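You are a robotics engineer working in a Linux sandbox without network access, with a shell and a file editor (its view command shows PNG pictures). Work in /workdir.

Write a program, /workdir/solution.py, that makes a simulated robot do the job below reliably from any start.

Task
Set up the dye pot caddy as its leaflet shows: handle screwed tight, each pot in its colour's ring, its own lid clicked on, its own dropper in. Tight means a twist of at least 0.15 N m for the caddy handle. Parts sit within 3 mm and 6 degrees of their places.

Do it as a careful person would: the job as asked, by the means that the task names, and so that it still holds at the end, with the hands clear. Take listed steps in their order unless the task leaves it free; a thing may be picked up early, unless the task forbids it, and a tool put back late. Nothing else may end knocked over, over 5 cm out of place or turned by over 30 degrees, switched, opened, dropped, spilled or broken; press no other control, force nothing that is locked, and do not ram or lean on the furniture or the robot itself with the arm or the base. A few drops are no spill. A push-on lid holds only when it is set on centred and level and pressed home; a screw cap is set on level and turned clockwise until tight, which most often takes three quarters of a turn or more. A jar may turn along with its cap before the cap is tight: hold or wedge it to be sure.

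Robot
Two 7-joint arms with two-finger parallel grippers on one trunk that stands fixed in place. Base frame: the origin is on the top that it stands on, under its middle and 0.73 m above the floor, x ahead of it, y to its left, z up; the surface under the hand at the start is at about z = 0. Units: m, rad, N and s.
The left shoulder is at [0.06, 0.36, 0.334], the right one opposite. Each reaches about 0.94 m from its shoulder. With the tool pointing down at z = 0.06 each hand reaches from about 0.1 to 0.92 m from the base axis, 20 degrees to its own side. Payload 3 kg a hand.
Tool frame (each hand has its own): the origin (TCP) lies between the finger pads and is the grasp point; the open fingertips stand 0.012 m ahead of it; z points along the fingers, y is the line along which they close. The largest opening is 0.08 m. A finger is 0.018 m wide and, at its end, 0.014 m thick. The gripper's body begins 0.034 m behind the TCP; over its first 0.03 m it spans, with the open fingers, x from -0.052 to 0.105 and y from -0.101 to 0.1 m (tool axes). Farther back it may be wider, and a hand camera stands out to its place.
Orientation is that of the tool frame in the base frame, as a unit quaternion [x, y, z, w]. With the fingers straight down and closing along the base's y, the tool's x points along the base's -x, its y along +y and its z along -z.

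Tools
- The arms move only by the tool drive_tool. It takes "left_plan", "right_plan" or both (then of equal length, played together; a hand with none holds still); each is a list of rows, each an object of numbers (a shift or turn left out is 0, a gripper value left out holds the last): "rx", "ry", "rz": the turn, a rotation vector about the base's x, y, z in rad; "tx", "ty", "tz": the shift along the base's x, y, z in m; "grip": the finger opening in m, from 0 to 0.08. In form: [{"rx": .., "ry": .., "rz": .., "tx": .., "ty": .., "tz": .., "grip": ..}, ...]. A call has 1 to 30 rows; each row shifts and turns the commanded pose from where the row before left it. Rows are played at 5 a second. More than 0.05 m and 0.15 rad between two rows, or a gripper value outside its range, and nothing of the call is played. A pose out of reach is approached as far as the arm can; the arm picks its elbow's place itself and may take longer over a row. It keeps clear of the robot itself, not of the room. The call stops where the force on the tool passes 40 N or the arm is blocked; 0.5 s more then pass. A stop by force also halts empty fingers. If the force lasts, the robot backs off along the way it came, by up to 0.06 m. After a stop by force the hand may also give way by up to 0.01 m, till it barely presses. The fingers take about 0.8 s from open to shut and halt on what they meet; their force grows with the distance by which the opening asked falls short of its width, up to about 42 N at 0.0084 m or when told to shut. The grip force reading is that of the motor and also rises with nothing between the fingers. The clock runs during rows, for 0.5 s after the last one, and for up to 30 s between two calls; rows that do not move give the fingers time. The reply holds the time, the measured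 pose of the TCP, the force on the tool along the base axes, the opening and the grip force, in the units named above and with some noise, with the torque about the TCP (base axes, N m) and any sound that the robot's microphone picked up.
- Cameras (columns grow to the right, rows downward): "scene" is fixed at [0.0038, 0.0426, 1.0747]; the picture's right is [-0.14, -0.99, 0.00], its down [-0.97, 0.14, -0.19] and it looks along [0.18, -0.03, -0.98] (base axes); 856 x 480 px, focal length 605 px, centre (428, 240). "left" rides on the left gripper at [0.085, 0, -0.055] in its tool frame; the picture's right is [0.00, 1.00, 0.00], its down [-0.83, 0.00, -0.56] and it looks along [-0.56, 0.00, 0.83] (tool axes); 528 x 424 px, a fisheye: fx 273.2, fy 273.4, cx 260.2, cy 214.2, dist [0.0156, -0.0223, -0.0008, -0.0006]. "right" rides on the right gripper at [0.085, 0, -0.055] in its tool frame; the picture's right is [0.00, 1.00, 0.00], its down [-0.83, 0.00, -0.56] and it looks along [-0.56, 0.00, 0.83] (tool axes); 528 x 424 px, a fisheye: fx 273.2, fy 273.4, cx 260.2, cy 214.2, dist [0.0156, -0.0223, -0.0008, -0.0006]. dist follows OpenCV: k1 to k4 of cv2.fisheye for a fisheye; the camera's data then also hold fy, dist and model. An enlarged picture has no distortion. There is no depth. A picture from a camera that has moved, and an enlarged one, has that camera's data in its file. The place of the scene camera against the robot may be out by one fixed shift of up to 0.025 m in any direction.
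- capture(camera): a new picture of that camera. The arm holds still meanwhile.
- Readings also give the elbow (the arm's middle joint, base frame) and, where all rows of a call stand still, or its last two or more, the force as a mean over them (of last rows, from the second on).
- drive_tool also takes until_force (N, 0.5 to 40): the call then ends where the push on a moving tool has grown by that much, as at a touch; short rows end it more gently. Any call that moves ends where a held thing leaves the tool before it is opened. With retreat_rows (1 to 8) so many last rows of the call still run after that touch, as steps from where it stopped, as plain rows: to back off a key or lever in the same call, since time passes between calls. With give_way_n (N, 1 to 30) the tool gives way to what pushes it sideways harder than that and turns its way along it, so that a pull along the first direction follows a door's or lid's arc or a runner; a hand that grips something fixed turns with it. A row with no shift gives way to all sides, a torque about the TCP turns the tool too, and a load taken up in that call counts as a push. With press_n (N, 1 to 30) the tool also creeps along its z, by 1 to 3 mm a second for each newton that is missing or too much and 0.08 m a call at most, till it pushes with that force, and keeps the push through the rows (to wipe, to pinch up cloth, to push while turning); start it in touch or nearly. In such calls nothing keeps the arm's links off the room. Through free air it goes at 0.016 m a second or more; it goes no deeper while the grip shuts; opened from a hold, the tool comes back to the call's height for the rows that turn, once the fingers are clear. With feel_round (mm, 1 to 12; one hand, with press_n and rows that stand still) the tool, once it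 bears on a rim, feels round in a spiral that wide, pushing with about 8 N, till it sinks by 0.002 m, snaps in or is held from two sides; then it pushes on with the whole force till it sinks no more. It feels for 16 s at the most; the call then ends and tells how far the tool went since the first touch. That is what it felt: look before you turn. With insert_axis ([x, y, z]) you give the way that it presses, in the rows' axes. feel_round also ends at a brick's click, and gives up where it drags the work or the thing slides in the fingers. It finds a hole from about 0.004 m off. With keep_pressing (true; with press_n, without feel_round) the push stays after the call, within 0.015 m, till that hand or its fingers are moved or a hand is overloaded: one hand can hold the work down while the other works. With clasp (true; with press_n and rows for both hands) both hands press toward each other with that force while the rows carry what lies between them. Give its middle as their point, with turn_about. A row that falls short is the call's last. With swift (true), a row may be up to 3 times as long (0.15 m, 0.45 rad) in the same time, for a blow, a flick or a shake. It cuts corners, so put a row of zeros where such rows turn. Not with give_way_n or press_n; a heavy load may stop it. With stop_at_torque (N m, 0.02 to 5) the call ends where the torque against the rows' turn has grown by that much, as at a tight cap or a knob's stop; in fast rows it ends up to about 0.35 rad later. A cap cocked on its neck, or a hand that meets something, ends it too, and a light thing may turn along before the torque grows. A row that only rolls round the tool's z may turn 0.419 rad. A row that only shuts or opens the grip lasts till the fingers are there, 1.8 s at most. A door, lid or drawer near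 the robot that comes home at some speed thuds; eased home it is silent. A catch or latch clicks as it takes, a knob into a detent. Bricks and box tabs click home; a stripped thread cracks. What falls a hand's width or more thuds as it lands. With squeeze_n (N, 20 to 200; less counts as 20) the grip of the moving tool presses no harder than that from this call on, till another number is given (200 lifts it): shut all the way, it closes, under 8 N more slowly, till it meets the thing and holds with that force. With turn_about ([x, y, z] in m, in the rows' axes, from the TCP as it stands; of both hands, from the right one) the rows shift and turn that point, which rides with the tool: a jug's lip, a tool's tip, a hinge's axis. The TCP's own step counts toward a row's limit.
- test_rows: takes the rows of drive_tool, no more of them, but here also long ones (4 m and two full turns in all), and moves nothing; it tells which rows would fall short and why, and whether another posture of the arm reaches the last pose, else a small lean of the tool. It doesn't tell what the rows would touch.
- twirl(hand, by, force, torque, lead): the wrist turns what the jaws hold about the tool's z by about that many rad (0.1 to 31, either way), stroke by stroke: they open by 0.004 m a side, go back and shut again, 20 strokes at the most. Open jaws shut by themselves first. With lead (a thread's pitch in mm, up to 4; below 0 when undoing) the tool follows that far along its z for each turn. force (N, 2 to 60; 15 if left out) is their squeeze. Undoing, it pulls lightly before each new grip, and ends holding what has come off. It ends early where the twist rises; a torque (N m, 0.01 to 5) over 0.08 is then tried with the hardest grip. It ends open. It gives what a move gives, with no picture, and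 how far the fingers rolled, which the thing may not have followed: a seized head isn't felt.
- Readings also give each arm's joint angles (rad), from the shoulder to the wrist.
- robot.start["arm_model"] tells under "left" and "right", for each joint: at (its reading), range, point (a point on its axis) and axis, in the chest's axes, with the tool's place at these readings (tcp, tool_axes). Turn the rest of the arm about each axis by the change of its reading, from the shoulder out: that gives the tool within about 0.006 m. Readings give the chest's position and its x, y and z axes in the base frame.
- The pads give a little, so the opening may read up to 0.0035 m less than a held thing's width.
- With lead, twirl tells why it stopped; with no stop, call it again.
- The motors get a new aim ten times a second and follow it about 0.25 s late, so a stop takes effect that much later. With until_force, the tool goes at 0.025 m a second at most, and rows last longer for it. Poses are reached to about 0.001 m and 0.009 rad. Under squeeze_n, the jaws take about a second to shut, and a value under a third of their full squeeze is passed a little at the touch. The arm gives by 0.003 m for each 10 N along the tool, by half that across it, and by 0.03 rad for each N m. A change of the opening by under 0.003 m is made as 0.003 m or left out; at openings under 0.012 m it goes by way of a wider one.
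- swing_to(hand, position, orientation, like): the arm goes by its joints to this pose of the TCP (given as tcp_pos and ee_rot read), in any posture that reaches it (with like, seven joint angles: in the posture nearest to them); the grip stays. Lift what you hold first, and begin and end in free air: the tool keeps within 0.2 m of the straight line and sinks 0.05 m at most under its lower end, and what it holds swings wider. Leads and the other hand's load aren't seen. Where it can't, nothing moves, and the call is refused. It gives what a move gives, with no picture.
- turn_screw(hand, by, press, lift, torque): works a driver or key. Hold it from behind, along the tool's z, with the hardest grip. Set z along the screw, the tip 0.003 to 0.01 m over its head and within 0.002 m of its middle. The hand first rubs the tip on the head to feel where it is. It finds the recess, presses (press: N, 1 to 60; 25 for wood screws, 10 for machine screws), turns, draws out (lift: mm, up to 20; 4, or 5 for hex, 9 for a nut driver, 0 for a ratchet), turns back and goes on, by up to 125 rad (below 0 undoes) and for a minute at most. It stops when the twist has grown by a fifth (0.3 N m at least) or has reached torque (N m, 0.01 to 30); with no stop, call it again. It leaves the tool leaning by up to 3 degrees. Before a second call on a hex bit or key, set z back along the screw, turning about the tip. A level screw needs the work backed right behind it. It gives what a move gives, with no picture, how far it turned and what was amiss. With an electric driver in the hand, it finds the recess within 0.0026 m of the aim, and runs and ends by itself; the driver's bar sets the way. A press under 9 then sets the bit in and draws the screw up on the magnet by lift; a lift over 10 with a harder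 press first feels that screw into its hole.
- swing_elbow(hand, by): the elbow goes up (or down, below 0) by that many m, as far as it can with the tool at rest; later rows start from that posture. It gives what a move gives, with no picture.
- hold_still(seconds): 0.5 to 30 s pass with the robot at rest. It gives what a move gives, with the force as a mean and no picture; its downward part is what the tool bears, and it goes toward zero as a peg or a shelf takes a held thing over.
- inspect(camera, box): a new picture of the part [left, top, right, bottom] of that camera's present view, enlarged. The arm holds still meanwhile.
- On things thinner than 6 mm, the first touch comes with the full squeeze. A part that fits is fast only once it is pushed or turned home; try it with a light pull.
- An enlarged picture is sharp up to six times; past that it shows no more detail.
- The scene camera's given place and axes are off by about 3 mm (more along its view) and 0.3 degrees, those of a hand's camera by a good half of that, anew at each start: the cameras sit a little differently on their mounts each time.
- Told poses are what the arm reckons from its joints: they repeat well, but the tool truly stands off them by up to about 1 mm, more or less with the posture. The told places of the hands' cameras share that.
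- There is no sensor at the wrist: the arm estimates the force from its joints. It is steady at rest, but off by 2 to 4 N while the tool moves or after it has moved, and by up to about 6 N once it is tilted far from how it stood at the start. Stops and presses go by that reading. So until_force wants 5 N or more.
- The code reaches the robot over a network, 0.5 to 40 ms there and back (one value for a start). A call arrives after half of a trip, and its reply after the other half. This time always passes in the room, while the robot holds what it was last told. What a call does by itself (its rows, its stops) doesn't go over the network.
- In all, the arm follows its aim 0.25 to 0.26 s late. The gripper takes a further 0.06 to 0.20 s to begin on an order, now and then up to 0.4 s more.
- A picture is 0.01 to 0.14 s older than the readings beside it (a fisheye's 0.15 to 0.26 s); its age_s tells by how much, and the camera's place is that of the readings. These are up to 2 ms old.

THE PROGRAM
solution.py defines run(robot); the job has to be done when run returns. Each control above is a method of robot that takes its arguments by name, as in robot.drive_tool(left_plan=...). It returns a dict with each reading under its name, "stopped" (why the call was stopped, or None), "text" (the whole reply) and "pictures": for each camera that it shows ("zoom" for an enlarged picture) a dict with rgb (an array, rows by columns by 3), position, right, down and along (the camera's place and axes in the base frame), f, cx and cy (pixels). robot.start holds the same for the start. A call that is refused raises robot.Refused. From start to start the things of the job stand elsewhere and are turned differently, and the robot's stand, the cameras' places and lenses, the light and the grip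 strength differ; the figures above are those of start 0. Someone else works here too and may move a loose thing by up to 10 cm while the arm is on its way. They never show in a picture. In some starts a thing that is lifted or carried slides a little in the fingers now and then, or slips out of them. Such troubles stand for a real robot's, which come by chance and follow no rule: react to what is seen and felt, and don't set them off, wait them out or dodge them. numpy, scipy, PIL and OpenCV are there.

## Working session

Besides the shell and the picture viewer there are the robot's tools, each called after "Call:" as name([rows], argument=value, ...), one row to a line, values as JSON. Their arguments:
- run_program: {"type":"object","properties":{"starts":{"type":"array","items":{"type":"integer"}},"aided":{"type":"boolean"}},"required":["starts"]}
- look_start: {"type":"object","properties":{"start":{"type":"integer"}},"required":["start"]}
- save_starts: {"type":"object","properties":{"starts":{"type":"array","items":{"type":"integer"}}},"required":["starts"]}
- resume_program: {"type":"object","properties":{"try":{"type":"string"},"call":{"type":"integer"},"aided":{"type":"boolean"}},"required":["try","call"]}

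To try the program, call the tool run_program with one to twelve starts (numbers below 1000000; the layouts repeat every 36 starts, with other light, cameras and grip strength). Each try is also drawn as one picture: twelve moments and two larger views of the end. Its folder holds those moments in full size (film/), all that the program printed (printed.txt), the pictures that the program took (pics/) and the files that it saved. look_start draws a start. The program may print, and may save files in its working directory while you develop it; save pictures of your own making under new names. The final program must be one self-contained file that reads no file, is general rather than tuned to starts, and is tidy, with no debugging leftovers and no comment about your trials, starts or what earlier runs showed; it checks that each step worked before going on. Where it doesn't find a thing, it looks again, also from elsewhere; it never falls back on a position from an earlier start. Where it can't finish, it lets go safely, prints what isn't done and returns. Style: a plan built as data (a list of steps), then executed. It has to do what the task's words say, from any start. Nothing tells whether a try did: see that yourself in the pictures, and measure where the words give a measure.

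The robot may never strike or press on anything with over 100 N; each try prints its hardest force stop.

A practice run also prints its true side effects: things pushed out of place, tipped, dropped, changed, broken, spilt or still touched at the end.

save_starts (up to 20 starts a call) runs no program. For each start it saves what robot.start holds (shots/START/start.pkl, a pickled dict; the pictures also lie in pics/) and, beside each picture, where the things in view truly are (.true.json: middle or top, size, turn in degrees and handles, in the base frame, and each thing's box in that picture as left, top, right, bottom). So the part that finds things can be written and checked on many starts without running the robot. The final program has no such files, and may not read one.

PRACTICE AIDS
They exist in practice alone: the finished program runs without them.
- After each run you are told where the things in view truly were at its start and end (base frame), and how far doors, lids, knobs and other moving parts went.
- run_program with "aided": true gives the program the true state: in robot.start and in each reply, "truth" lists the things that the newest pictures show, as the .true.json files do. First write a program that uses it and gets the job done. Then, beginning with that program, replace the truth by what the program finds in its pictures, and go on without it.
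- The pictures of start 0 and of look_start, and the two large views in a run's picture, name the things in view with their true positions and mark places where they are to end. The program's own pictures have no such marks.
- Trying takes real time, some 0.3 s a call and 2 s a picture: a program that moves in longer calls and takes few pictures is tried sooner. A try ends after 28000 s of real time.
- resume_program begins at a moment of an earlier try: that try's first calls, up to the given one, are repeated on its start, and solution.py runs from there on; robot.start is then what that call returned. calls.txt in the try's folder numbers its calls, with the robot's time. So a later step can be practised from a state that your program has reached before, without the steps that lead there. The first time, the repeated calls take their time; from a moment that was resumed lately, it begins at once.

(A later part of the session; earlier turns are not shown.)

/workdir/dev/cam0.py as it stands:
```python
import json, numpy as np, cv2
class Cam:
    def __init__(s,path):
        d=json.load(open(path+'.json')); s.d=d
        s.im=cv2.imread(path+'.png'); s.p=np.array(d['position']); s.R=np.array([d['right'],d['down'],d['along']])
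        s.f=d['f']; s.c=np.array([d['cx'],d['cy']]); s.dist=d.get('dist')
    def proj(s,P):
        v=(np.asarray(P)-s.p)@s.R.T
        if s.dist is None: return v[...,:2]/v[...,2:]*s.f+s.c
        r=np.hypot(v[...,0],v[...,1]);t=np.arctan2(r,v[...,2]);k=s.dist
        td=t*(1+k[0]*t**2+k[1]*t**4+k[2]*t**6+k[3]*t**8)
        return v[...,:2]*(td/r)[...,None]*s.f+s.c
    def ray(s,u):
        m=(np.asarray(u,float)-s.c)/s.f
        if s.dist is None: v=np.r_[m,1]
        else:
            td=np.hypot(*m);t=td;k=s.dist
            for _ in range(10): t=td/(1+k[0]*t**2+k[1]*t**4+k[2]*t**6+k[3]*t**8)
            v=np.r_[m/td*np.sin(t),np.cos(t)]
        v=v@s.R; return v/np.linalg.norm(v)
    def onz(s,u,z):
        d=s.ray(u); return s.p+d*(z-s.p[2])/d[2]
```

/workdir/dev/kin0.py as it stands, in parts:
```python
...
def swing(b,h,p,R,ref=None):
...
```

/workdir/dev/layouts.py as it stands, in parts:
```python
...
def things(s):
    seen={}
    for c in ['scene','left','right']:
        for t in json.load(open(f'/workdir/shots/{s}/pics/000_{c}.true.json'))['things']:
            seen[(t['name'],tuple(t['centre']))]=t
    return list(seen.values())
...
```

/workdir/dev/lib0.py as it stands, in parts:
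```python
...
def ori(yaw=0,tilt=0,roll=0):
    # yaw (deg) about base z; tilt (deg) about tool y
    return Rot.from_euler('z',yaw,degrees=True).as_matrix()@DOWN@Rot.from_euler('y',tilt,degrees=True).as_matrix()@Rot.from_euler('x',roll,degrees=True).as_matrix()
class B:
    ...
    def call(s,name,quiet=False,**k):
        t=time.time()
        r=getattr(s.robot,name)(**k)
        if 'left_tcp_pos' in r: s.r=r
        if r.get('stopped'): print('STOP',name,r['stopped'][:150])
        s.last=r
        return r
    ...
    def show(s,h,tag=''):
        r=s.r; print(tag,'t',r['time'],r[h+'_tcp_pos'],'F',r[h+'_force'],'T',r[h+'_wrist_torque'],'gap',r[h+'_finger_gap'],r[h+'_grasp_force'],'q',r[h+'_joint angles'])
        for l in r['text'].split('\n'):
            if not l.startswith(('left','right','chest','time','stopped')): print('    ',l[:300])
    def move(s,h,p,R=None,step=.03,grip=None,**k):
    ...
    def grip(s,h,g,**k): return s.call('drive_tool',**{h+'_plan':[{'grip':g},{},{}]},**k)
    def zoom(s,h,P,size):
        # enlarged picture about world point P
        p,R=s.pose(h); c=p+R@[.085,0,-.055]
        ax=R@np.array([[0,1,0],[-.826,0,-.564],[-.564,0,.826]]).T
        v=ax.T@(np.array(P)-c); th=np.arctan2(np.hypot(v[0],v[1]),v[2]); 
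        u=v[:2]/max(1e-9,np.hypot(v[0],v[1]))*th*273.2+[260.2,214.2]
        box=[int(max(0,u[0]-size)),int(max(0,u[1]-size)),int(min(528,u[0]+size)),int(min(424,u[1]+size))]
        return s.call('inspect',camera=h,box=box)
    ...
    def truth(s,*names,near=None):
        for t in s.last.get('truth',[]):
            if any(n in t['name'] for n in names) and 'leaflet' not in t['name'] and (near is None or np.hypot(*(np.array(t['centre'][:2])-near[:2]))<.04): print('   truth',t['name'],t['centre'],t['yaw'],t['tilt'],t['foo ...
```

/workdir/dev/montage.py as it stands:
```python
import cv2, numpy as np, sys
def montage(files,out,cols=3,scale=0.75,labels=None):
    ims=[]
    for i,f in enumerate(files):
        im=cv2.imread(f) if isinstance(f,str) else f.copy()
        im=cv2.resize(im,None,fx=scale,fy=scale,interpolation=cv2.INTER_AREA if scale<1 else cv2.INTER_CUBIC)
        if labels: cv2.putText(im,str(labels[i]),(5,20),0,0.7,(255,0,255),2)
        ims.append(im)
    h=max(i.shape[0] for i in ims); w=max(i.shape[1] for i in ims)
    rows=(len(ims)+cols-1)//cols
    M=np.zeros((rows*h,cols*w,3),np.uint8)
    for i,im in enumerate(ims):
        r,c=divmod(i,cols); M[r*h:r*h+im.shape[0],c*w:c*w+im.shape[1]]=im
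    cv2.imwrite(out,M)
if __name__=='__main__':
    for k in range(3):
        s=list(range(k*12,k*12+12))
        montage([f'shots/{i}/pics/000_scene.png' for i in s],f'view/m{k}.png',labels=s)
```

```bash
cd /workdir; cat dev/kin0.py; cat dev/cam0.py; cat dev/lib0.py; cat dev/layouts.py; cat solution.py
```

```text
QLO=np.array([-2.862,-1.727,-2.862,.105,-2.862,-.575,-3.647]); QHI=np.array([2.862,1.727,2.862,3.036,2.862,3.124,2.076])
SH=np.array([.06,-.36,.334]); UP=np.array([.0825,0,.316]); FO=np.array([-.0825,0,.384]); TI=np.array([-.088,0,.207]); MIR={'right':np.array([1.,1,1]),'left':np.array([1.,-1,1])}
def rz(a):
    a=np.asarray(a,float);c,s,o=np.cos(a),np.sin(a),np.zeros_like(a); return np.stack([c,-s,o,s,c,o,o,o,o+1],-1).reshape(a.shape+(3,3))
def ry(a):
    a=np.asarray(a,float);c,s,o=np.cos(a),np.sin(a),np.zeros_like(a); return np.stack([c,o,s,o,o+1,o,-s,o,c],-1).reshape(a.shape+(3,3))
def fk(h,q):
    q=np.asarray(q);R3=rz(q[...,0])@ry(q[...,1])@rz(q[...,2]);R4=R3@ry(q[...,3]);R6=R4@rz(q[...,4])@ry(q[...,5]);m=MIR[h]
    return (SH+R3@UP+R4@FO+R6@TI)*m,R6@rz(q[...,6])*m*m[:,None]
def ik(h,p,R,q7=np.arange(-3.6,2.05,.04)):
    m=MIR[h];p=np.asarray(p)*m;R=R*m*m[:,None]
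    R6=R@rz(-q7);v=p-R6@TI-SH;L1,L2=np.linalg.norm(UP),np.linalg.norm(FO)
    with np.errstate(invalid='ignore'):
        q4=np.arctan2(.0825,.316)+np.arctan2(.0825,.384)+np.arccos(((v**2).sum(-1)-L1**2-L2**2)/(2*L1*L2))
        v4=ry(-q4)@UP+FO;v6=np.einsum('nji,nj->ni',R6,v);out=[]
        for s in(1,-1):
            q6=np.arctan2(-v6[:,0],v6[:,2])+s*np.arccos(v4[:,2]/np.hypot(v6[:,0],v6[:,2]));q6=(q6+1.8)%(2*np.pi)-1.8
            u=np.einsum('nij,nj->ni',ry(q6),v6);q5=np.arctan2(u[:,1],-u[:,0])
            R3=R6@ry(-q6)@rz(-q5)@ry(-q4)
            for t in(1,-1):
                out.append(np.c_[np.arctan2(t*R3[:,1,2],t*R3[:,0,2]),t*np.arccos(np.clip(R3[:,2,2],-1,1)),np.arctan2(t*R3[:,2,1],-t*R3[:,2,0]),q4,q5,q6,q7])
        Q=np.concatenate(out); return Q[((Q>QLO+.03)&(Q<QHI-.03)).all(1)]
def swing(b,h,p,R,ref=None):
    Q=ik(h,p,R)
    if not len(Q): print('no ik'); return
    ref=np.array([.3,0,0,2.4,0,.8,Q[:,6].mean()]) if ref is None else ref
    q=Q[np.argmin((((Q-ref)*[1,1,1,1,1,1,.2])**2).sum(1))]; t=time.time(); t0=b.r['time']
    try: b.call('swing_to',hand=h,position=list(map(float,p)),orientation=list(map(float,Rot.from_matrix(R).as_quat())),like=list(map(float,q)))
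    except b.robot.Refused as e: print('REFUSED',p,e); return
    print('swing',np.round(p,3),'want',q.round(2),'dq',(np.array(b.r[h+'_joint angles'])-q).round(2),'dp',((b.pose(h)[0]-p)*1e3).round(1),'real %.1f sim %.1f'%(time.time()-t,b.r['time']-t0))
import json, numpy as np, cv2
class Cam:
        d=json.load(open(path+'.json')); s.d=d
        s.im=cv2.imread(path+'.png'); s.p=np.array(d['position']); s.R=np.array([d['right'],d['down'],d['along']])
        s.f=d['f']; s.c=np.array([d['cx'],d['cy']]); s.dist=d.get('dist')
    def proj(s,P):
        v=(np.asarray(P)-s.p)@s.R.T
        if s.dist is None: return v[...,:2]/v[...,2:]*s.f+s.c
        r=np.hypot(v[...,0],v[...,1]);t=np.arctan2(r,v[...,2]);k=s.dist
        td=t*(1+k[0]*t**2+k[1]*t**4+k[2]*t**6+k[3]*t**8)
        return v[...,:2]*(td/r)[...,None]*s.f+s.c
    def ray(s,u):
        m=(np.asarray(u,float)-s.c)/s.f
        if s.dist is None: v=np.r_[m,1]
        else:
            td=np.hypot(*m);t=td;k=s.dist
            for _ in range(10): t=td/(1+k[0]*t**2+k[1]*t**4+k[2]*t**6+k[3]*t**8)
            v=np.r_[m/td*np.sin(t),np.cos(t)]
        v=v@s.R; return v/np.linalg.norm(v)
    def onz(s,u,z):
        d=s.ray(u); return s.p+d*(z-s.p[2])/d[2]
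import numpy as np, time
from scipy.spatial.transform import Rotation as Rot
DOWN=np.array([[-1.,0,0],[0,1,0],[0,0,-1]])
def ori(yaw=0,tilt=0,roll=0):
    # yaw (deg) about base z; tilt (deg) about tool y
    return Rot.from_euler('z',yaw,degrees=True).as_matrix()@DOWN@Rot.from_euler('y',tilt,degrees=True).as_matrix()@Rot.from_euler('x',roll,degrees=True).as_matrix()
class B:
    def __init__(s,robot):
        s.robot=robot; s.r=robot.start
    def call(s,name,quiet=False,**k):
        t=time.time()
        r=getattr(s.robot,name)(**k)
        if 'left_tcp_pos' in r: s.r=r
        if r.get('stopped'): print('STOP',name,r['stopped'][:150])
        s.last=r
        return r
    def pose(s,h): return np.array(s.r[h+'_tcp_pos']),Rot.from_quat(s.r[h+'_ee_rot']).as_matrix()
    def show(s,h,tag=''):
        r=s.r; print(tag,'t',r['time'],r[h+'_tcp_pos'],'F',r[h+'_force'],'T',r[h+'_wrist_torque'],'gap',r[h+'_finger_gap'],r[h+'_grasp_force'],'q',r[h+'_joint angles'])
        for l in r['text'].split('\n'):
            if not l.startswith(('left','right','chest','time','stopped')): print('    ',l[:300])
    def move(s,h,p,R=None,step=.03,grip=None,**k):
        p0,R0=s.pose(h); R=R0 if R is None else R
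        d=np.array(p)-p0; w=Rot.from_matrix(R@R0.T).as_rotvec()
        n=int(max(1,np.ceil(np.linalg.norm(d)/step),np.ceil(np.linalg.norm(w)/.13)))
        row=dict(zip(('tx','ty','tz','rx','ry','rz'),map(float,np.r_[d,w]/n)))
        if grip is not None: row['grip']=grip
        rows=[row]*n+([] if k else [{}]*3)
        while rows:
            r=s.call('drive_tool',**{h+'_plan':rows[:30]},**k); rows=rows[30:]
            if r['stopped']: break
        return r
    def grip(s,h,g,**k): return s.call('drive_tool',**{h+'_plan':[{'grip':g},{},{}]},**k)
    def zoom(s,h,P,size):
        # enlarged picture about world point P
        p,R=s.pose(h); c=p+R@[.085,0,-.055]
        ax=R@np.array([[0,1,0],[-.826,0,-.564],[-.564,0,.826]]).T
        v=ax.T@(np.array(P)-c); th=np.arctan2(np.hypot(v[0],v[1]),v[2]); 
        u=v[:2]/max(1e-9,np.hypot(v[0],v[1]))*th*273.2+[260.2,214.2]
        box=[int(max(0,u[0]-size)),int(max(0,u[1]-size)),int(min(528,u[0]+size)),int(min(424,u[1]+size))]
        return s.call('inspect',camera=h,box=box)
    def aim(s,h,P,dist,yaw,tilt,**k):
        R=ori(yaw,tilt); c=np.array(P)-dist*(R@[-.564,0,.826]); s.move(h,c-R@[.085,0,-.055],R,**k); s.show(h,'aim')
    def truth(s,*names,near=None):
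        for t in s.last.get('truth',[]):
            if any(n in t['name'] for n in names) and 'leaflet' not in t['name'] and (near is None or np.hypot(*(np.array(t['centre'][:2])-near[:2]))<.04): print('   truth',t['name'],t['centre'],t['yaw'],t['tilt'],t['foot_top_z'])
import json, numpy as np, cv2, sys
sys.path.insert(0,'dev')
from montage import montage
def things(s):
    seen={}
    for c in ['scene','left','right']:
        for t in json.load(open(f'/workdir/shots/{s}/pics/000_{c}.true.json'))['things']:
            seen[(t['name'],tuple(t['centre']))]=t
    return list(seen.values())
def draw(s):
    S=240; im=np.full((230,320,3),255,np.uint8)
    px=lambda p:(int(160-p[1]*S),int(205-p[0]*S))
    for y in (.36,-.36): cv2.circle(im,px((.06,y)),int(.09*S),(150,150,150),-1)
    cv2.circle(im,px((0,0)),int(.045*S),(0,0,0),-1)
    for t in things(s):
        c=np.array(t['centre'][:2]);a=np.radians(t['yaw']);u=np.array([np.cos(a),np.sin(a)]);v=np.array([-u[1],u[0]])
        n=t['name']
        if n in('dye pot','pot lid','dropper'):
            cv2.circle(im,px(c),int(t['size'][0]/2*S),{'dye pot':(0,0,255),'pot lid':(255,0,0),'dropper':(0,150,0)}[n],-1)
        else:
            sx,sy=t['size'][:2]
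            if n=='caddy handle': sx=.134
            cv2.polylines(im,[np.array([px(c+i*u*sx/2+j*v*sy/2) for i,j in((1,1),(1,-1),(-1,-1),(-1,1))])],True,(0,100,200) if n=='caddy handle' else (0,0,0),1)
    return im
if __name__=='__main__':
    montage([draw(s) for s in range(36)],'view/layouts.png',cols=6,scale=1,labels=list(range(36)))
import numpy as np, time
from scipy.spatial.transform import Rotation as Rot
DOWN=np.array([[-1.,0,0],[0,1,0],[0,0,-1]])
def ori(yaw=0,tilt=0,roll=0):
    # yaw (deg) about base z; tilt (deg) about tool y
    return Rot.from_euler('z',yaw,degrees=True).as_matrix()@DOWN@Rot.from_euler('y',tilt,degrees=True).as_matrix()@Rot.from_euler('x',roll,degrees=True).as_matrix()
class B:
    def __init__(s,robot):
        s.robot=robot; s.r=robot.start
    def call(s,name,quiet=False,**k):
        t=time.time()
        r=getattr(s.robot,name)(**k)
        if 'left_tcp_pos' in r: s.r=r
        if r.get('stopped'): print('STOP',name,r['stopped'][:150])
        s.last=r
        return r
    def pose(s,h): return np.array(s.r[h+'_tcp_pos']),Rot.from_quat(s.r[h+'_ee_rot']).as_matrix()
    def show(s,h,tag=''):
        r=s.r; print(tag,'t',r['time'],r[h+'_tcp_pos'],'F',r[h+'_force'],'T',r[h+'_wrist_torque'],'gap',r[h+'_finger_gap'],r[h+'_grasp_force'],'q',r[h+'_joint angles'])
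        for l in r['text'].split('\n'):
            if not l.startswith(('left','right','chest','time','stopped')): print('    ',l[:300])
    def move(s,h,p,R=None,step=.03,grip=None,**k):
        p0,R0=s.pose(h); R=R0 if R is None else R
        d=np.array(p)-p0; w=Rot.from_matrix(R@R0.T).as_rotvec()
        n=int(max(1,np.ceil(np.linalg.norm(d)/step),np.ceil(np.linalg.norm(w)/.13)))
        row=dict(zip(('tx','ty','tz','rx','ry','rz'),map(float,np.r_[d,w]/n)))
        if grip is not None: row['grip']=grip
        rows=[row]*n+([] if k else [{}]*3)
        while rows:
            r=s.call('drive_tool',**{h+'_plan':rows[:30]},**k); rows=rows[30:]
            if r['stopped']: break
        return r
    def grip(s,h,g,**k): return s.call('drive_tool',**{h+'_plan':[{'grip':g},{},{}]},**k)
    def zoom(s,h,P,size):
        # enlarged picture about world point P
        p,R=s.pose(h); c=p+R@[.085,0,-.055]
        ax=R@np.array([[0,1,0],[-.826,0,-.564],[-.564,0,.826]]).T
        v=ax.T@(np.array(P)-c); th=np.arctan2(np.hypot(v[0],v[1]),v[2]); 
        u=v[:2]/max(1e-9,np.hypot(v[0],v[1]))*th*273.2+[260.2,214.2]
        box=[int(max(0,u[0]-size)),int(max(0,u[1]-size)),int(min(528,u[0]+size)),int(min(424,u[1]+size))]
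        return s.call('inspect',camera=h,box=box)
    def aim(s,h,P,dist,yaw,tilt,**k):
        R=ori(yaw,tilt); c=np.array(P)-dist*(R@[-.564,0,.826]); s.move(h,c-R@[.085,0,-.055],R,**k); s.show(h,'aim')
    def truth(s,*names,near=None):
        for t in s.last.get('truth',[]):
            if any(n in t['name'] for n in names) and 'leaflet' not in t['name'] and (near is None or np.hypot(*(np.array(t['centre'][:2])-near[:2]))<.04): print('   truth',t['name'],t['centre'],t['yaw'],t['tilt'],t['foot_top_z'])
QLO=np.array([-2.862,-1.727,-2.862,.105,-2.862,-.575,-3.647]); QHI=np.array([2.862,1.727,2.862,3.036,2.862,3.124,2.076])
SH=np.array([.06,-.36,.334]); UP=np.array([.0825,0,.316]); FO=np.array([-.0825,0,.384]); TI=np.array([-.088,0,.207]); MIR={'right':np.array([1.,1,1]),'left':np.array([1.,-1,1])}
def rz(a):
    a=np.asarray(a,float);c,s,o=np.cos(a),np.sin(a),np.zeros_like(a); return np.stack([c,-s,o,s,c,o,o,o,o+1],-1).reshape(a.shape+(3,3))
def ry(a):
    a=np.asarray(a,float);c,s,o=np.cos(a),np.sin(a),np.zeros_like(a); return np.stack([c,o,s,o,o+1,o,-s,o,c],-1).reshape(a.shape+(3,3))
def fk(h,q):
    q=np.asarray(q);R3=rz(q[...,0])@ry(q[...,1])@rz(q[...,2]);R4=R3@ry(q[...,3]);R6=R4@rz(q[...,4])@ry(q[...,5]);m=MIR[h]
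    return (SH+R3@UP+R4@FO+R6@TI)*m,R6@rz(q[...,6])*m*m[:,None]
def ik(h,p,R,q7=np.arange(-3.6,2.05,.04)):
    m=MIR[h];p=np.asarray(p)*m;R=R*m*m[:,None]
    R6=R@rz(-q7);v=p-R6@TI-SH;L1,L2=np.linalg.norm(UP),np.linalg.norm(FO)
    with np.errstate(invalid='ignore'):
        q4=np.arctan2(.0825,.316)+np.arctan2(.0825,.384)+np.arccos(((v**2).sum(-1)-L1**2-L2**2)/(2*L1*L2))
        v4=ry(-q4)@UP+FO;v6=np.einsum('nji,nj->ni',R6,v);out=[]
        for s in(1,-1):
            q6=np.arctan2(-v6[:,0],v6[:,2])+s*np.arccos(v4[:,2]/np.hypot(v6[:,0],v6[:,2]));q6=(q6+1.8)%(2*np.pi)-1.8
            u=np.einsum('nij,nj->ni',ry(q6),v6);q5=np.arctan2(u[:,1],-u[:,0])
            R3=R6@ry(-q6)@rz(-q5)@ry(-q4)
            for t in(1,-1):
                out.append(np.c_[np.arctan2(t*R3[:,1,2],t*R3[:,0,2]),t*np.arccos(np.clip(R3[:,2,2],-1,1)),np.arctan2(t*R3[:,2,1],-t*R3[:,2,0]),q4,q5,q6,q7])
        Q=np.concatenate(out); return Q[((Q>QLO+.03)&(Q<QHI-.03)).all(1)]
def swing(b,h,p,R,ref=None):
    Q=ik(h,p,R)
    if not len(Q): print('no ik'); return
    ref=np.array([.3,0,0,2.4,0,.8,Q[:,6].mean()]) if ref is None else ref
    q=Q[np.argmin((((Q-ref)*[1,1,1,1,1,1,.2])**2).sum(1))]; t=time.time(); t0=b.r['time']
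    try: b.call('swing_to',hand=h,position=list(map(float,p)),orientation=list(map(float,Rot.from_matrix(R).as_quat())),like=list(map(float,q)))
    except b.robot.Refused as e: print('REFUSED',p,e); return
    print('swing',np.round(p,3),'want',q.round(2),'dq',(np.array(b.r[h+'_joint angles'])-q).round(2),'dp',((b.pose(h)[0]-p)*1e3).round(1),'real %.1f sim %.1f'%(time.time()-t,b.r['time']-t0))
def run(robot):
    b=B(robot)
    b.call('drive_tool',**{h+'_plan':[{'tz':(.40-b.pose(h)[0][2])/5}]*5+[{'tx':min(0,.5-b.pose(h)[0][0])/5}]*5 for h in('left','right')})
    PARK=np.array([-1.1,-.3,0,2.0,0,1.44,0])
    def park(h): p,R=fk(h,PARK); swing(b,h,p,R,PARK)
    park('right')
    for h,s in(('left',1),('right',-1)):
        for (x,y,z),yaw,tilt in(((.48,.36,.33),0,28),((.44,.04,.35),0,8),((.30,.10,.33),0,35)):
            swing(b,h,np.array([x,y*s,z]),ori(yaw,tilt)); b.call('hold_still',seconds=.5); b.call('capture',camera=h)
        if h=='left': park(h)
```

```bash
cd /workdir; cat dev/montage.py; ls runs/013_start0/pics; cat runs/013_start0/pics/*left.json | head -c 900; python - <<'E'
import sys,glob
sys.path.insert(0,'dev')
from montage import montage
for s in (0,15):
    f=sorted(x for x in glob.glob(f'runs/013_start{s}/pics/*.png') if '000_' not in x)
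    print(f)
    montage(f,f'view/sv{s}.png',cols=3,scale=1,labels=[x.split('/')[-1] for x in f])
E
```

```text
import cv2, numpy as np, sys
def montage(files,out,cols=3,scale=0.75,labels=None):
    ims=[]
    for i,f in enumerate(files):
        im=cv2.imread(f) if isinstance(f,str) else f.copy()
        im=cv2.resize(im,None,fx=scale,fy=scale,interpolation=cv2.INTER_AREA if scale<1 else cv2.INTER_CUBIC)
        if labels: cv2.putText(im,str(labels[i]),(5,20),0,0.7,(255,0,255),2)
        ims.append(im)
    h=max(i.shape[0] for i in ims); w=max(i.shape[1] for i in ims)
    rows=(len(ims)+cols-1)//cols
    M=np.zeros((rows*h,cols*w,3),np.uint8)
    for i,im in enumerate(ims):
        r,c=divmod(i,cols); M[r*h:r*h+im.shape[0],c*w:c*w+im.shape[1]]=im
    cv2.imwrite(out,M)
if __name__=='__main__':
    for k in range(3):
        s=list(range(k*12,k*12+12))
        montage([f'shots/{i}/pics/000_scene.png' for i in s],f'view/m{k}.png',labels=s)
000_left.json
000_left.png
000_right.json
000_right.png
000_scene.json
000_scene.png
006_left.json
006_left.png
009_left.json
009_left.png
013_left.json
013_left.png
018_right.json
018_right.png
021_right.json
021_right.png
025_right.json
025_right.png
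{"position": [0.4881, 0.2989, 0.3045], "right": [-0.001, 1.0, -0.0008], "down": [0.8255, 0.0013, 0.5644], "along": [0.5644, -0.0001, -0.8255], "f": 273.2, "cx": 260.2, "cy": 214.2, "fy": 273.4, "dist": [0.0156, -0.0223, -0.0008, -0.0006], "model": "fisheye", "age_s": 0.23}{"position": [0.4313, 0.3604, 0.4188], "right": [0.0002, 1.0, 0.002], "down": [0.9941, -0.0004, 0.1077], "along": [0.1077, 0.0019, -0.9941], "f": 273.2, "cx": 260.2, "cy": 214.2, "fy": 273.4, "dist": [0.0156, -0.0223, -0.0008, -0.0006], "model": "fisheye", "age_s": 0.254}{"position": [0.3638, 0.0403, 0.4167], "right": [0.0002, 1.0, -0.001], "down": [0.8975, 0.0003, 0.4412], "along": [0.4412, -0.001, -0.8975], "f": 273.2, "cx": 260.2, "cy": 214.2, "fy": 273.4, "dist": [0.0156, -0.0223, -0.0008, -0.0006], "model": "fisheye", "age_s": 0.241}{"position": [0.2621, 0.1001, 0.4239], "right": [0.0022, 1.0, -0.0016], "down": [0.['runs/013_start0/pics/006_left.png', 'runs/013_start0/pics/009_left.png', 'runs/013_start0/pics/013_left.png', 'runs/013_start0/pics/018_right.png', 'runs/013_start0/pics/021_right.png', 'runs/013_start0/pics/025_right.png']
['runs/013_start15/pics/006_left.png', 'runs/013_start15/pics/010_left.png', 'runs/013_start15/pics/013_left.png', 'runs/013_start15/pics/018_right.png', 'runs/013_start15/pics/022_right.png', 'runs/013_start15/pics/025_right.png']
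```

View /workdir/view/sv0.png

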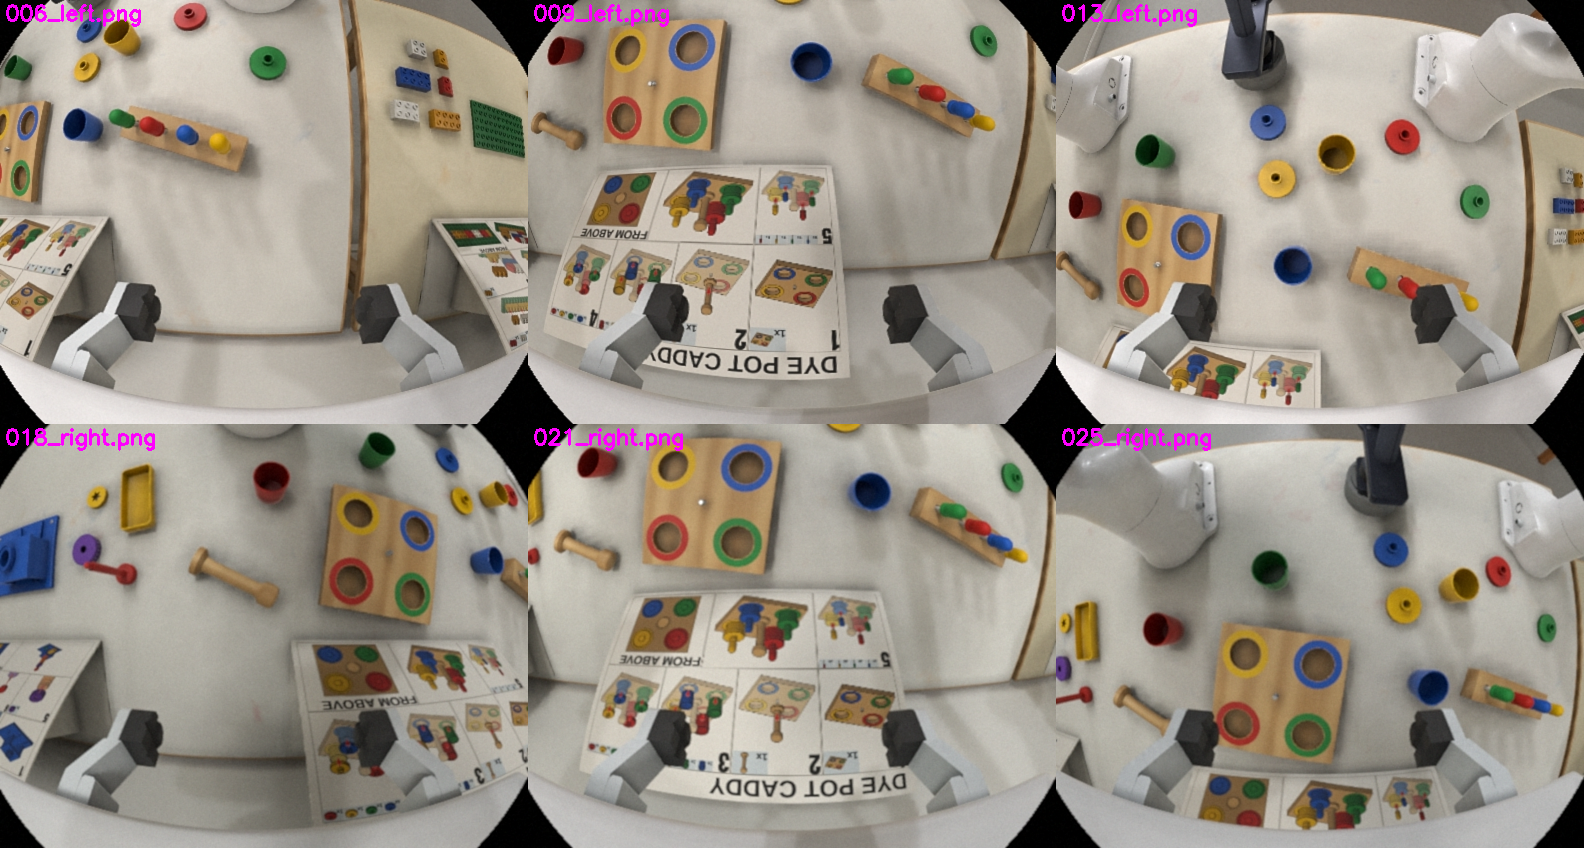

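View /workdir/view/sv15.png

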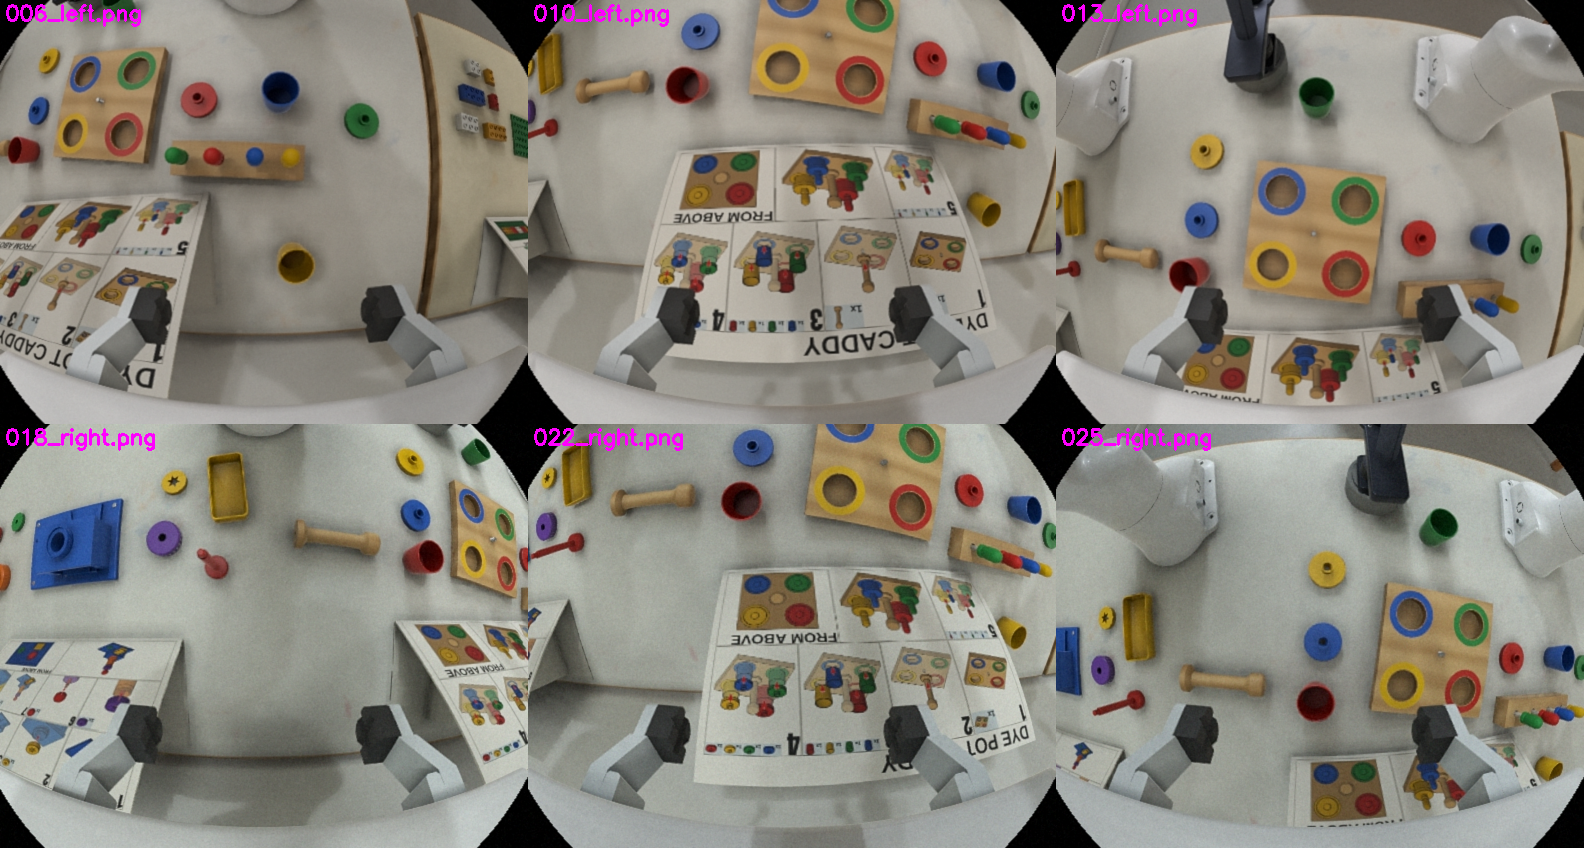

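```bash
cd /workdir; python - <<'E'
import sys,glob
sys.path.insert(0,'dev')
from montage import montage
F=[];L=[]
for s in (1,3,7,9,10,11,13,19,21,29):
    f=sorted(x for x in glob.glob(f'runs/013_start{s}/pics/*.png') if '000_' not in x)
    F+= [f[0],f[3]]; L+=[s,s]
montage(F,'view/svall.png',cols=5,scale=.72,labels=L)
E
```

```text
(no output)
```

View /workdir/view/svall.png

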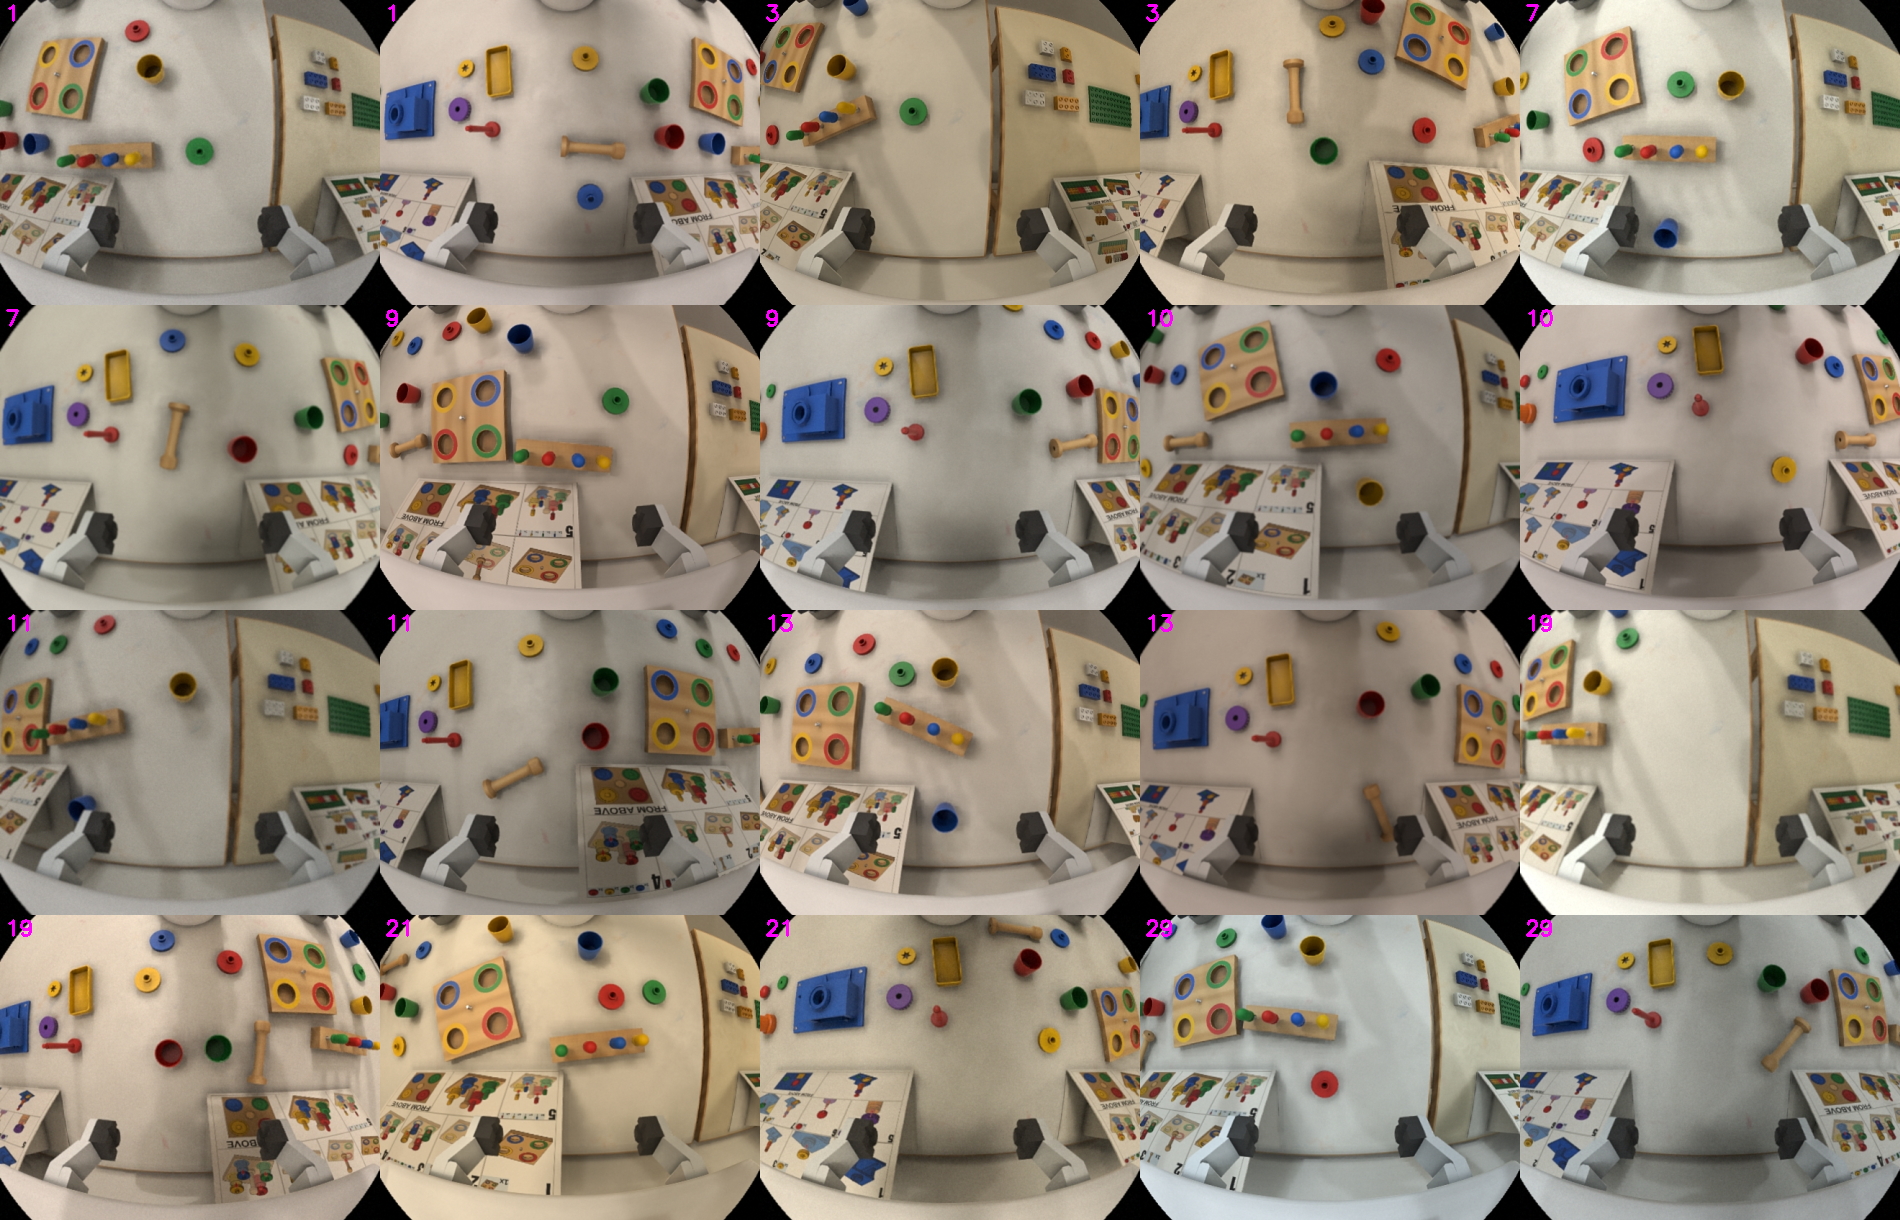

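```bash
cd /workdir; cut -c1-150 runs/011_start0/calls.txt | tail -30; cut -c1-220 runs/011_start0/printed.txt | head -50; python - <<'E'
import sys
sys.path.insert(0,'dev')
from layouts import things
for t in things(0):
    if t['name'] in('dye pot','pot lid','dropper','caddy handle') or 'caddy' in t['name'] or 'block' in t['name']: print(t['name'],t['centre'],t['size'],t['yaw'],t.get('tilt'))
E
```

```text
53 169.8 s drive_tool
54 173.0 s drive_tool
55 174.5 s drive_tool
56 174.5 s capture
57 176.3 s drive_tool
58 177.6 s drive_tool
59 179.2 s drive_tool
60 179.2 s capture
61 184.3 s drive_tool
62 184.3 s test_rows
63 185.0 s drive_tool
64 185.0 s capture
65 185.8 s drive_tool
66 185.8 s capture
67 187.3 s drive_tool
68 188.0 s drive_tool
69 191.7 s drive_tool
70 194.4 s drive_tool
71 194.4 s capture
72 194.4 s inspect
73 196.9 s drive_tool
74 198.4 s drive_tool
75 199.9 s drive_tool
76 201.4 s drive_tool
77 202.9 s drive_tool
78 204.4 s drive_tool
79 211.2 s drive_tool
80 213.1 s drive_tool
81 213.1 s capture
82 213.1 s inspect
released t 159.2 [0.3437, -0.1596, 0.1394] F [0.9, 1.5, 0.1] T [-0.12, 0.15, 0.14] gap 0.0705 0.0 q [0.119, -0.213, 0.562, 2.885, 0.237, 0.452, 0.386]
pot grip t 168.3 [0.3274, 0.0688, 0.0456] F [2.1, 2.3, 0.0] T [-0.13, 0.25, 0.1] gap 0.0496 24.3 q [0.368, 0.536, 0.572, 2.318, -1.073, 0.466, 1.857]
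   truth dye pot [0.328, 0.069, 0.029] -75.0 0 [0.0, 0.058]
hover t 174.5 [0.2972, -0.0947, 0.0851] F [1.0, 2.7, 1.1] T [-0.23, 0.18, 0.1] gap 0.0496 24.3 q [2.239, 0.215, -1.253, 2.824, 0.122, 0.321, 1.862]
   truth dye pot [0.298, -0.096, 0.069] -132.0 0 [0.039, 0.098]
STOP drive_tool stopped in row 6 (right hand): the force on the tool changed by as much as was asked; the commanded pose now lies on the row's line, as far along as t
pot in t 176.3 [0.2979, -0.0934, 0.0656] F [-0.2, 2.8, 1.5] T [0.18, 0.18, 0.06] gap 0.0495 24.4 q [2.026, 0.286, -0.991, 2.803, 0.311, 0.267, 1.735]
   truth dye pot [0.299, -0.095, 0.049] -133.0 2 [0.019, 0.08]
   truth dye pot [0.297, -0.095, 0.037] -134.0 0 [0.008, 0.066]
   truth dye pot [0.297, -0.095, 0.037] -134.0 0 [0.008, 0.066]
 t 184.3 [0.2495, 0.0002, 0.1996] F [0.8, 2.2, -0.8] T [-0.07, 0.05, 0.06] gap 0.0395 0.1 q [2.859, 0.976, -1.754, 2.585, 1.087, 1.164, -1.251]
right hand would fall short: row 1, 2 (row 1: the arm would meet the robot's body; short by 0.132 m and 0.0 rad; no clear posture reaches the last pose from here; it does with the tool turned by [-0.524, 0.0, 0.0] rad ab
 t 185.0 [0.24, 0.0019, 0.1934] F [1.5, 3.0, 0.4] T [-0.26, 0.24, -0.03] gap 0.0395 0.1 q [2.859, 1.086, -1.733, 2.587, 1.169, 1.243, -1.272]
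 t 185.8 [0.2399, 0.0018, 0.1934] F [1.6, 3.3, 0.3] T [-0.28, 0.24, -0.04] gap 0.0395 0.1 q [2.859, 1.086, -1.735, 2.587, 1.168, 1.243, -1.272]
lid grip t 187.3 [0.2399, 0.0018, 0.1934] F [1.6, 3.2, 0.3] T [-0.29, 0.25, -0.03] gap 0.0 32.5 q [2.859, 1.086, -1.735, 2.587, 1.168, 1.243, -1.272]
   truth pot lid [0.111, 0.024, 0.011] 32.0 0 [0.0, 0.022]
   truth pot lid [0.111, 0.024, 0.011] 32.0 0 [0.0, 0.022]
hover t 194.4 [0.2974, -0.0947, 0.1097] F [0.4, 2.2, -1.7] T [-0.25, 0.14, 0.2] gap 0.0 32.7 q [2.618, 1.028, -1.515, 2.735, 1.379, 1.059, 0.944]
   truth dye pot [0.297, -0.095, 0.037] -134.0 0 [0.008, 0.066]
lid touch t 196.9 [0.298, -0.0946, 0.0596] F [0.8, 1.7, 1.0] T [-0.06, 0.1, 0.24] gap 0.0 32.9 q [2.456, 0.911, -1.292, 2.698, 1.475, 0.871, 0.885]
   truth dye pot [0.297, -0.095, 0.037] -134.0 0 [0.008, 0.066]
press t 198.4 [0.2974, -0.0957, 0.0507] F [1.0, 2.5, 1.4] T [-0.26, 0.22, 0.23] gap 0.0 32.3 q [2.423, 0.901, -1.25, 2.691, 1.497, 0.843, 0.867]
   truth dye pot [0.298, -0.095, 0.037] -134.0 0 [0.008, 0.066]
press t 199.9 [0.2981, -0.0954, 0.0498] F [-0.1, 1.8, 17.7] T [-0.29, 0.08, 0.21] gap 0.0 32.5 q [2.416, 0.888, -1.241, 2.69, 1.497, 0.826, 0.869]
   truth dye pot [0.298, -0.095, 0.037] -134.0 0 [0.008, 0.066]
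press t 201.4 [0.2982, -0.0953, 0.0497] F [-0.2, 1.9, 20.3] T [-0.28, 0.08, 0.22] gap 0.0 32.5 q [2.414, 0.888, -1.241, 2.69, 1.497, 0.824, 0.867]
   truth dye pot [0.298, -0.095, 0.037] -134.0 0 [0.008, 0.066]
press t 202.9 [0.2986, -0.0951, 0.0496] F [-1.4, 1.6, 24.1] T [-0.28, 0.06, 0.21] gap 0.0 32.0 q [2.412, 0.887, -1.239, 2.688, 1.499, 0.822, 0.867]
   truth dye pot [0.298, -0.095, 0.037] -134.0 0 [0.008, 0.066]
press t 204.4 [0.2988, -0.0948, 0.0495] F [-2.5, 1.5, 30.2] T [-0.27, 0.05, 0.21] gap 0.0 32.2 q [2.41, 0.887, -1.237, 2.688, 1.499, 0.82, 0.867]
   truth dye pot [0.298, -0.095, 0.037] -134.0 0 [0.008, 0.066]
   truth dye pot [0.287, -0.081, 0.115] -133.0 2 [0.084, 0.145]
pot caddy [0.341, -0.159, 0.019] [0.196, 0.196, 0.038] 172.0 0
dye pot [0.242, -0.342, 0.029] [0.052, 0.051, 0.058] 66.0 0
dropper [0.354, 0.223, 0.058] [0.021, 0.021, 0.106] -108.0 2
dye pot [0.174, 0.129, 0.029] [0.052, 0.051, 0.058] -117.0 0
dropper [0.382, 0.314, 0.058] [0.021, 0.021, 0.106] -108.0 2
dye pot [0.158, -0.164, 0.029] [0.052, 0.051, 0.058] 115.0 0
dropper [0.339, 0.177, 0.058] [0.021, 0.021, 0.106] -108.0 2
dye pot [0.328, 0.069, 0.029] [0.052, 0.051, 0.058] -75.0 0
dropper [0.368, 0.271, 0.058] [0.021, 0.021, 0.106] -108.0 2
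caddy handle [0.387, -0.393, 0.02] [0.044, 0.044, 0.134] 63.0 92
pot lid [0.133, 0.24, 0.011] [0.058, 0.058, 0.022] -135.0 0
pot lid [0.204, 0.041, 0.011] [0.058, 0.058, 0.022] -83.0 0
pot lid [0.236, 0.373, 0.011] [0.058, 0.058, 0.022] -150.0 0
pot lid [0.111, 0.024, 0.011] [0.058, 0.058, 0.022] 32.0 0
dye pot caddy leaflet [0.576, -0.103, 0.133] [0.42, 0.193, 0.265] -90.0 0
dropper block [0.36, 0.246, 0.02] [0.19, 0.05, 0.04] -108.0 0
```

```bash
cd /workdir; cat dev/lib0.py dev/kin0.py > solution.py; cat >> solution.py <<'E'
def run(robot):
    b=B(robot); h='left'
    def look(tag,P=None,size=110):
        b.call('capture',camera=h); b.show(h,tag)
        if P is not None: b.truth('lid','dye pot','dropper',near=np.array(P)); b.zoom(h,P,size)
    # pot to a free place
    R=ori(0,0); POT=np.array([.328,.069]); SP=np.array([.50,.42])
    swing(b,h,np.r_[POT,.2],ori(90,0)); b.move(h,np.r_[POT,.046]); b.grip(h,0,squeeze_n=25); b.move(h,np.r_[POT,.2])
    swing(b,h,np.r_[SP,.2],ori(0,0)); b.move(h,np.r_[SP,.06]); b.move(h,np.r_[SP,.04],step=.005,until_force=7); b.grip(h,.07); b.move(h,np.r_[SP,.2]); look('pot set',np.r_[SP,.05])
    P=[np.array(t['centre']) for t in b.last['truth'] if t['name']=='dye pot' and np.hypot(*(np.array(t['centre'][:2])-SP))<.03][0]
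    LID=np.array([.236,.373]); R=ori(0,0)
    swing(b,h,np.r_[LID,.2],ori(0,0)); b.move(h,np.r_[LID,.07],grip=.04); look('over lid',np.r_[LID,.01]); b.move(h,np.r_[LID,.0245]); b.grip(h,0,squeeze_n=30); look('lid grip',np.r_[LID,.01])
    b.move(h,np.r_[LID,.2]); look('lid up',np.r_[LID,.19])
    swing(b,h,np.r_[P[:2],.2],ori(0,0)); b.move(h,np.r_[P[:2],.105]); look('hover',np.r_[P[:2],.07]); b.move(h,np.r_[P[:2],.088]); look('hover low',np.r_[P[:2],.07])
    b.move(h,np.r_[P[:2],.06],step=.004,until_force=7); look('touch',np.r_[P[:2],.07])
    for f in (10,15,20,25,30):
        b.call('drive_tool',left_plan=[{}]*6,press_n=f); b.show(h,'press %d'%f)
    look('pressed',np.r_[P[:2],.07])
    b.grip(h,.04); b.move(h,np.r_[P[:2],.12]); look('released',np.r_[P[:2],.06]); b.move(h,np.r_[P[:2],.2])
    D=np.array([.382,.314])
    swing(b,h,np.r_[D,.2],ori(-18+90,0)); b.move(h,np.r_[D,.14],grip=.04); look('over dropper',np.r_[D,.09]); b.move(h,np.r_[D,.09]); b.grip(h,0,squeeze_n=20); look('dropper grip',np.r_[D,.09])
    b.move(h,np.r_[D,.2]); look('dropper up',np.r_[D,.16])
    swing(b,h,np.r_[P[:2],.2],ori(0,0)); b.move(h,np.r_[P[:2],.17]); look('hover',np.r_[P[:2],.1])
    b.move(h,np.r_[P[:2],.08],step=.005,until_force=7); look('in',np.r_[P[:2],.08])
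    b.grip(h,.04); b.move(h,np.r_[P[:2],.17]); look('end',np.r_[P[:2],.08])
E
```

```text
(no output)
```

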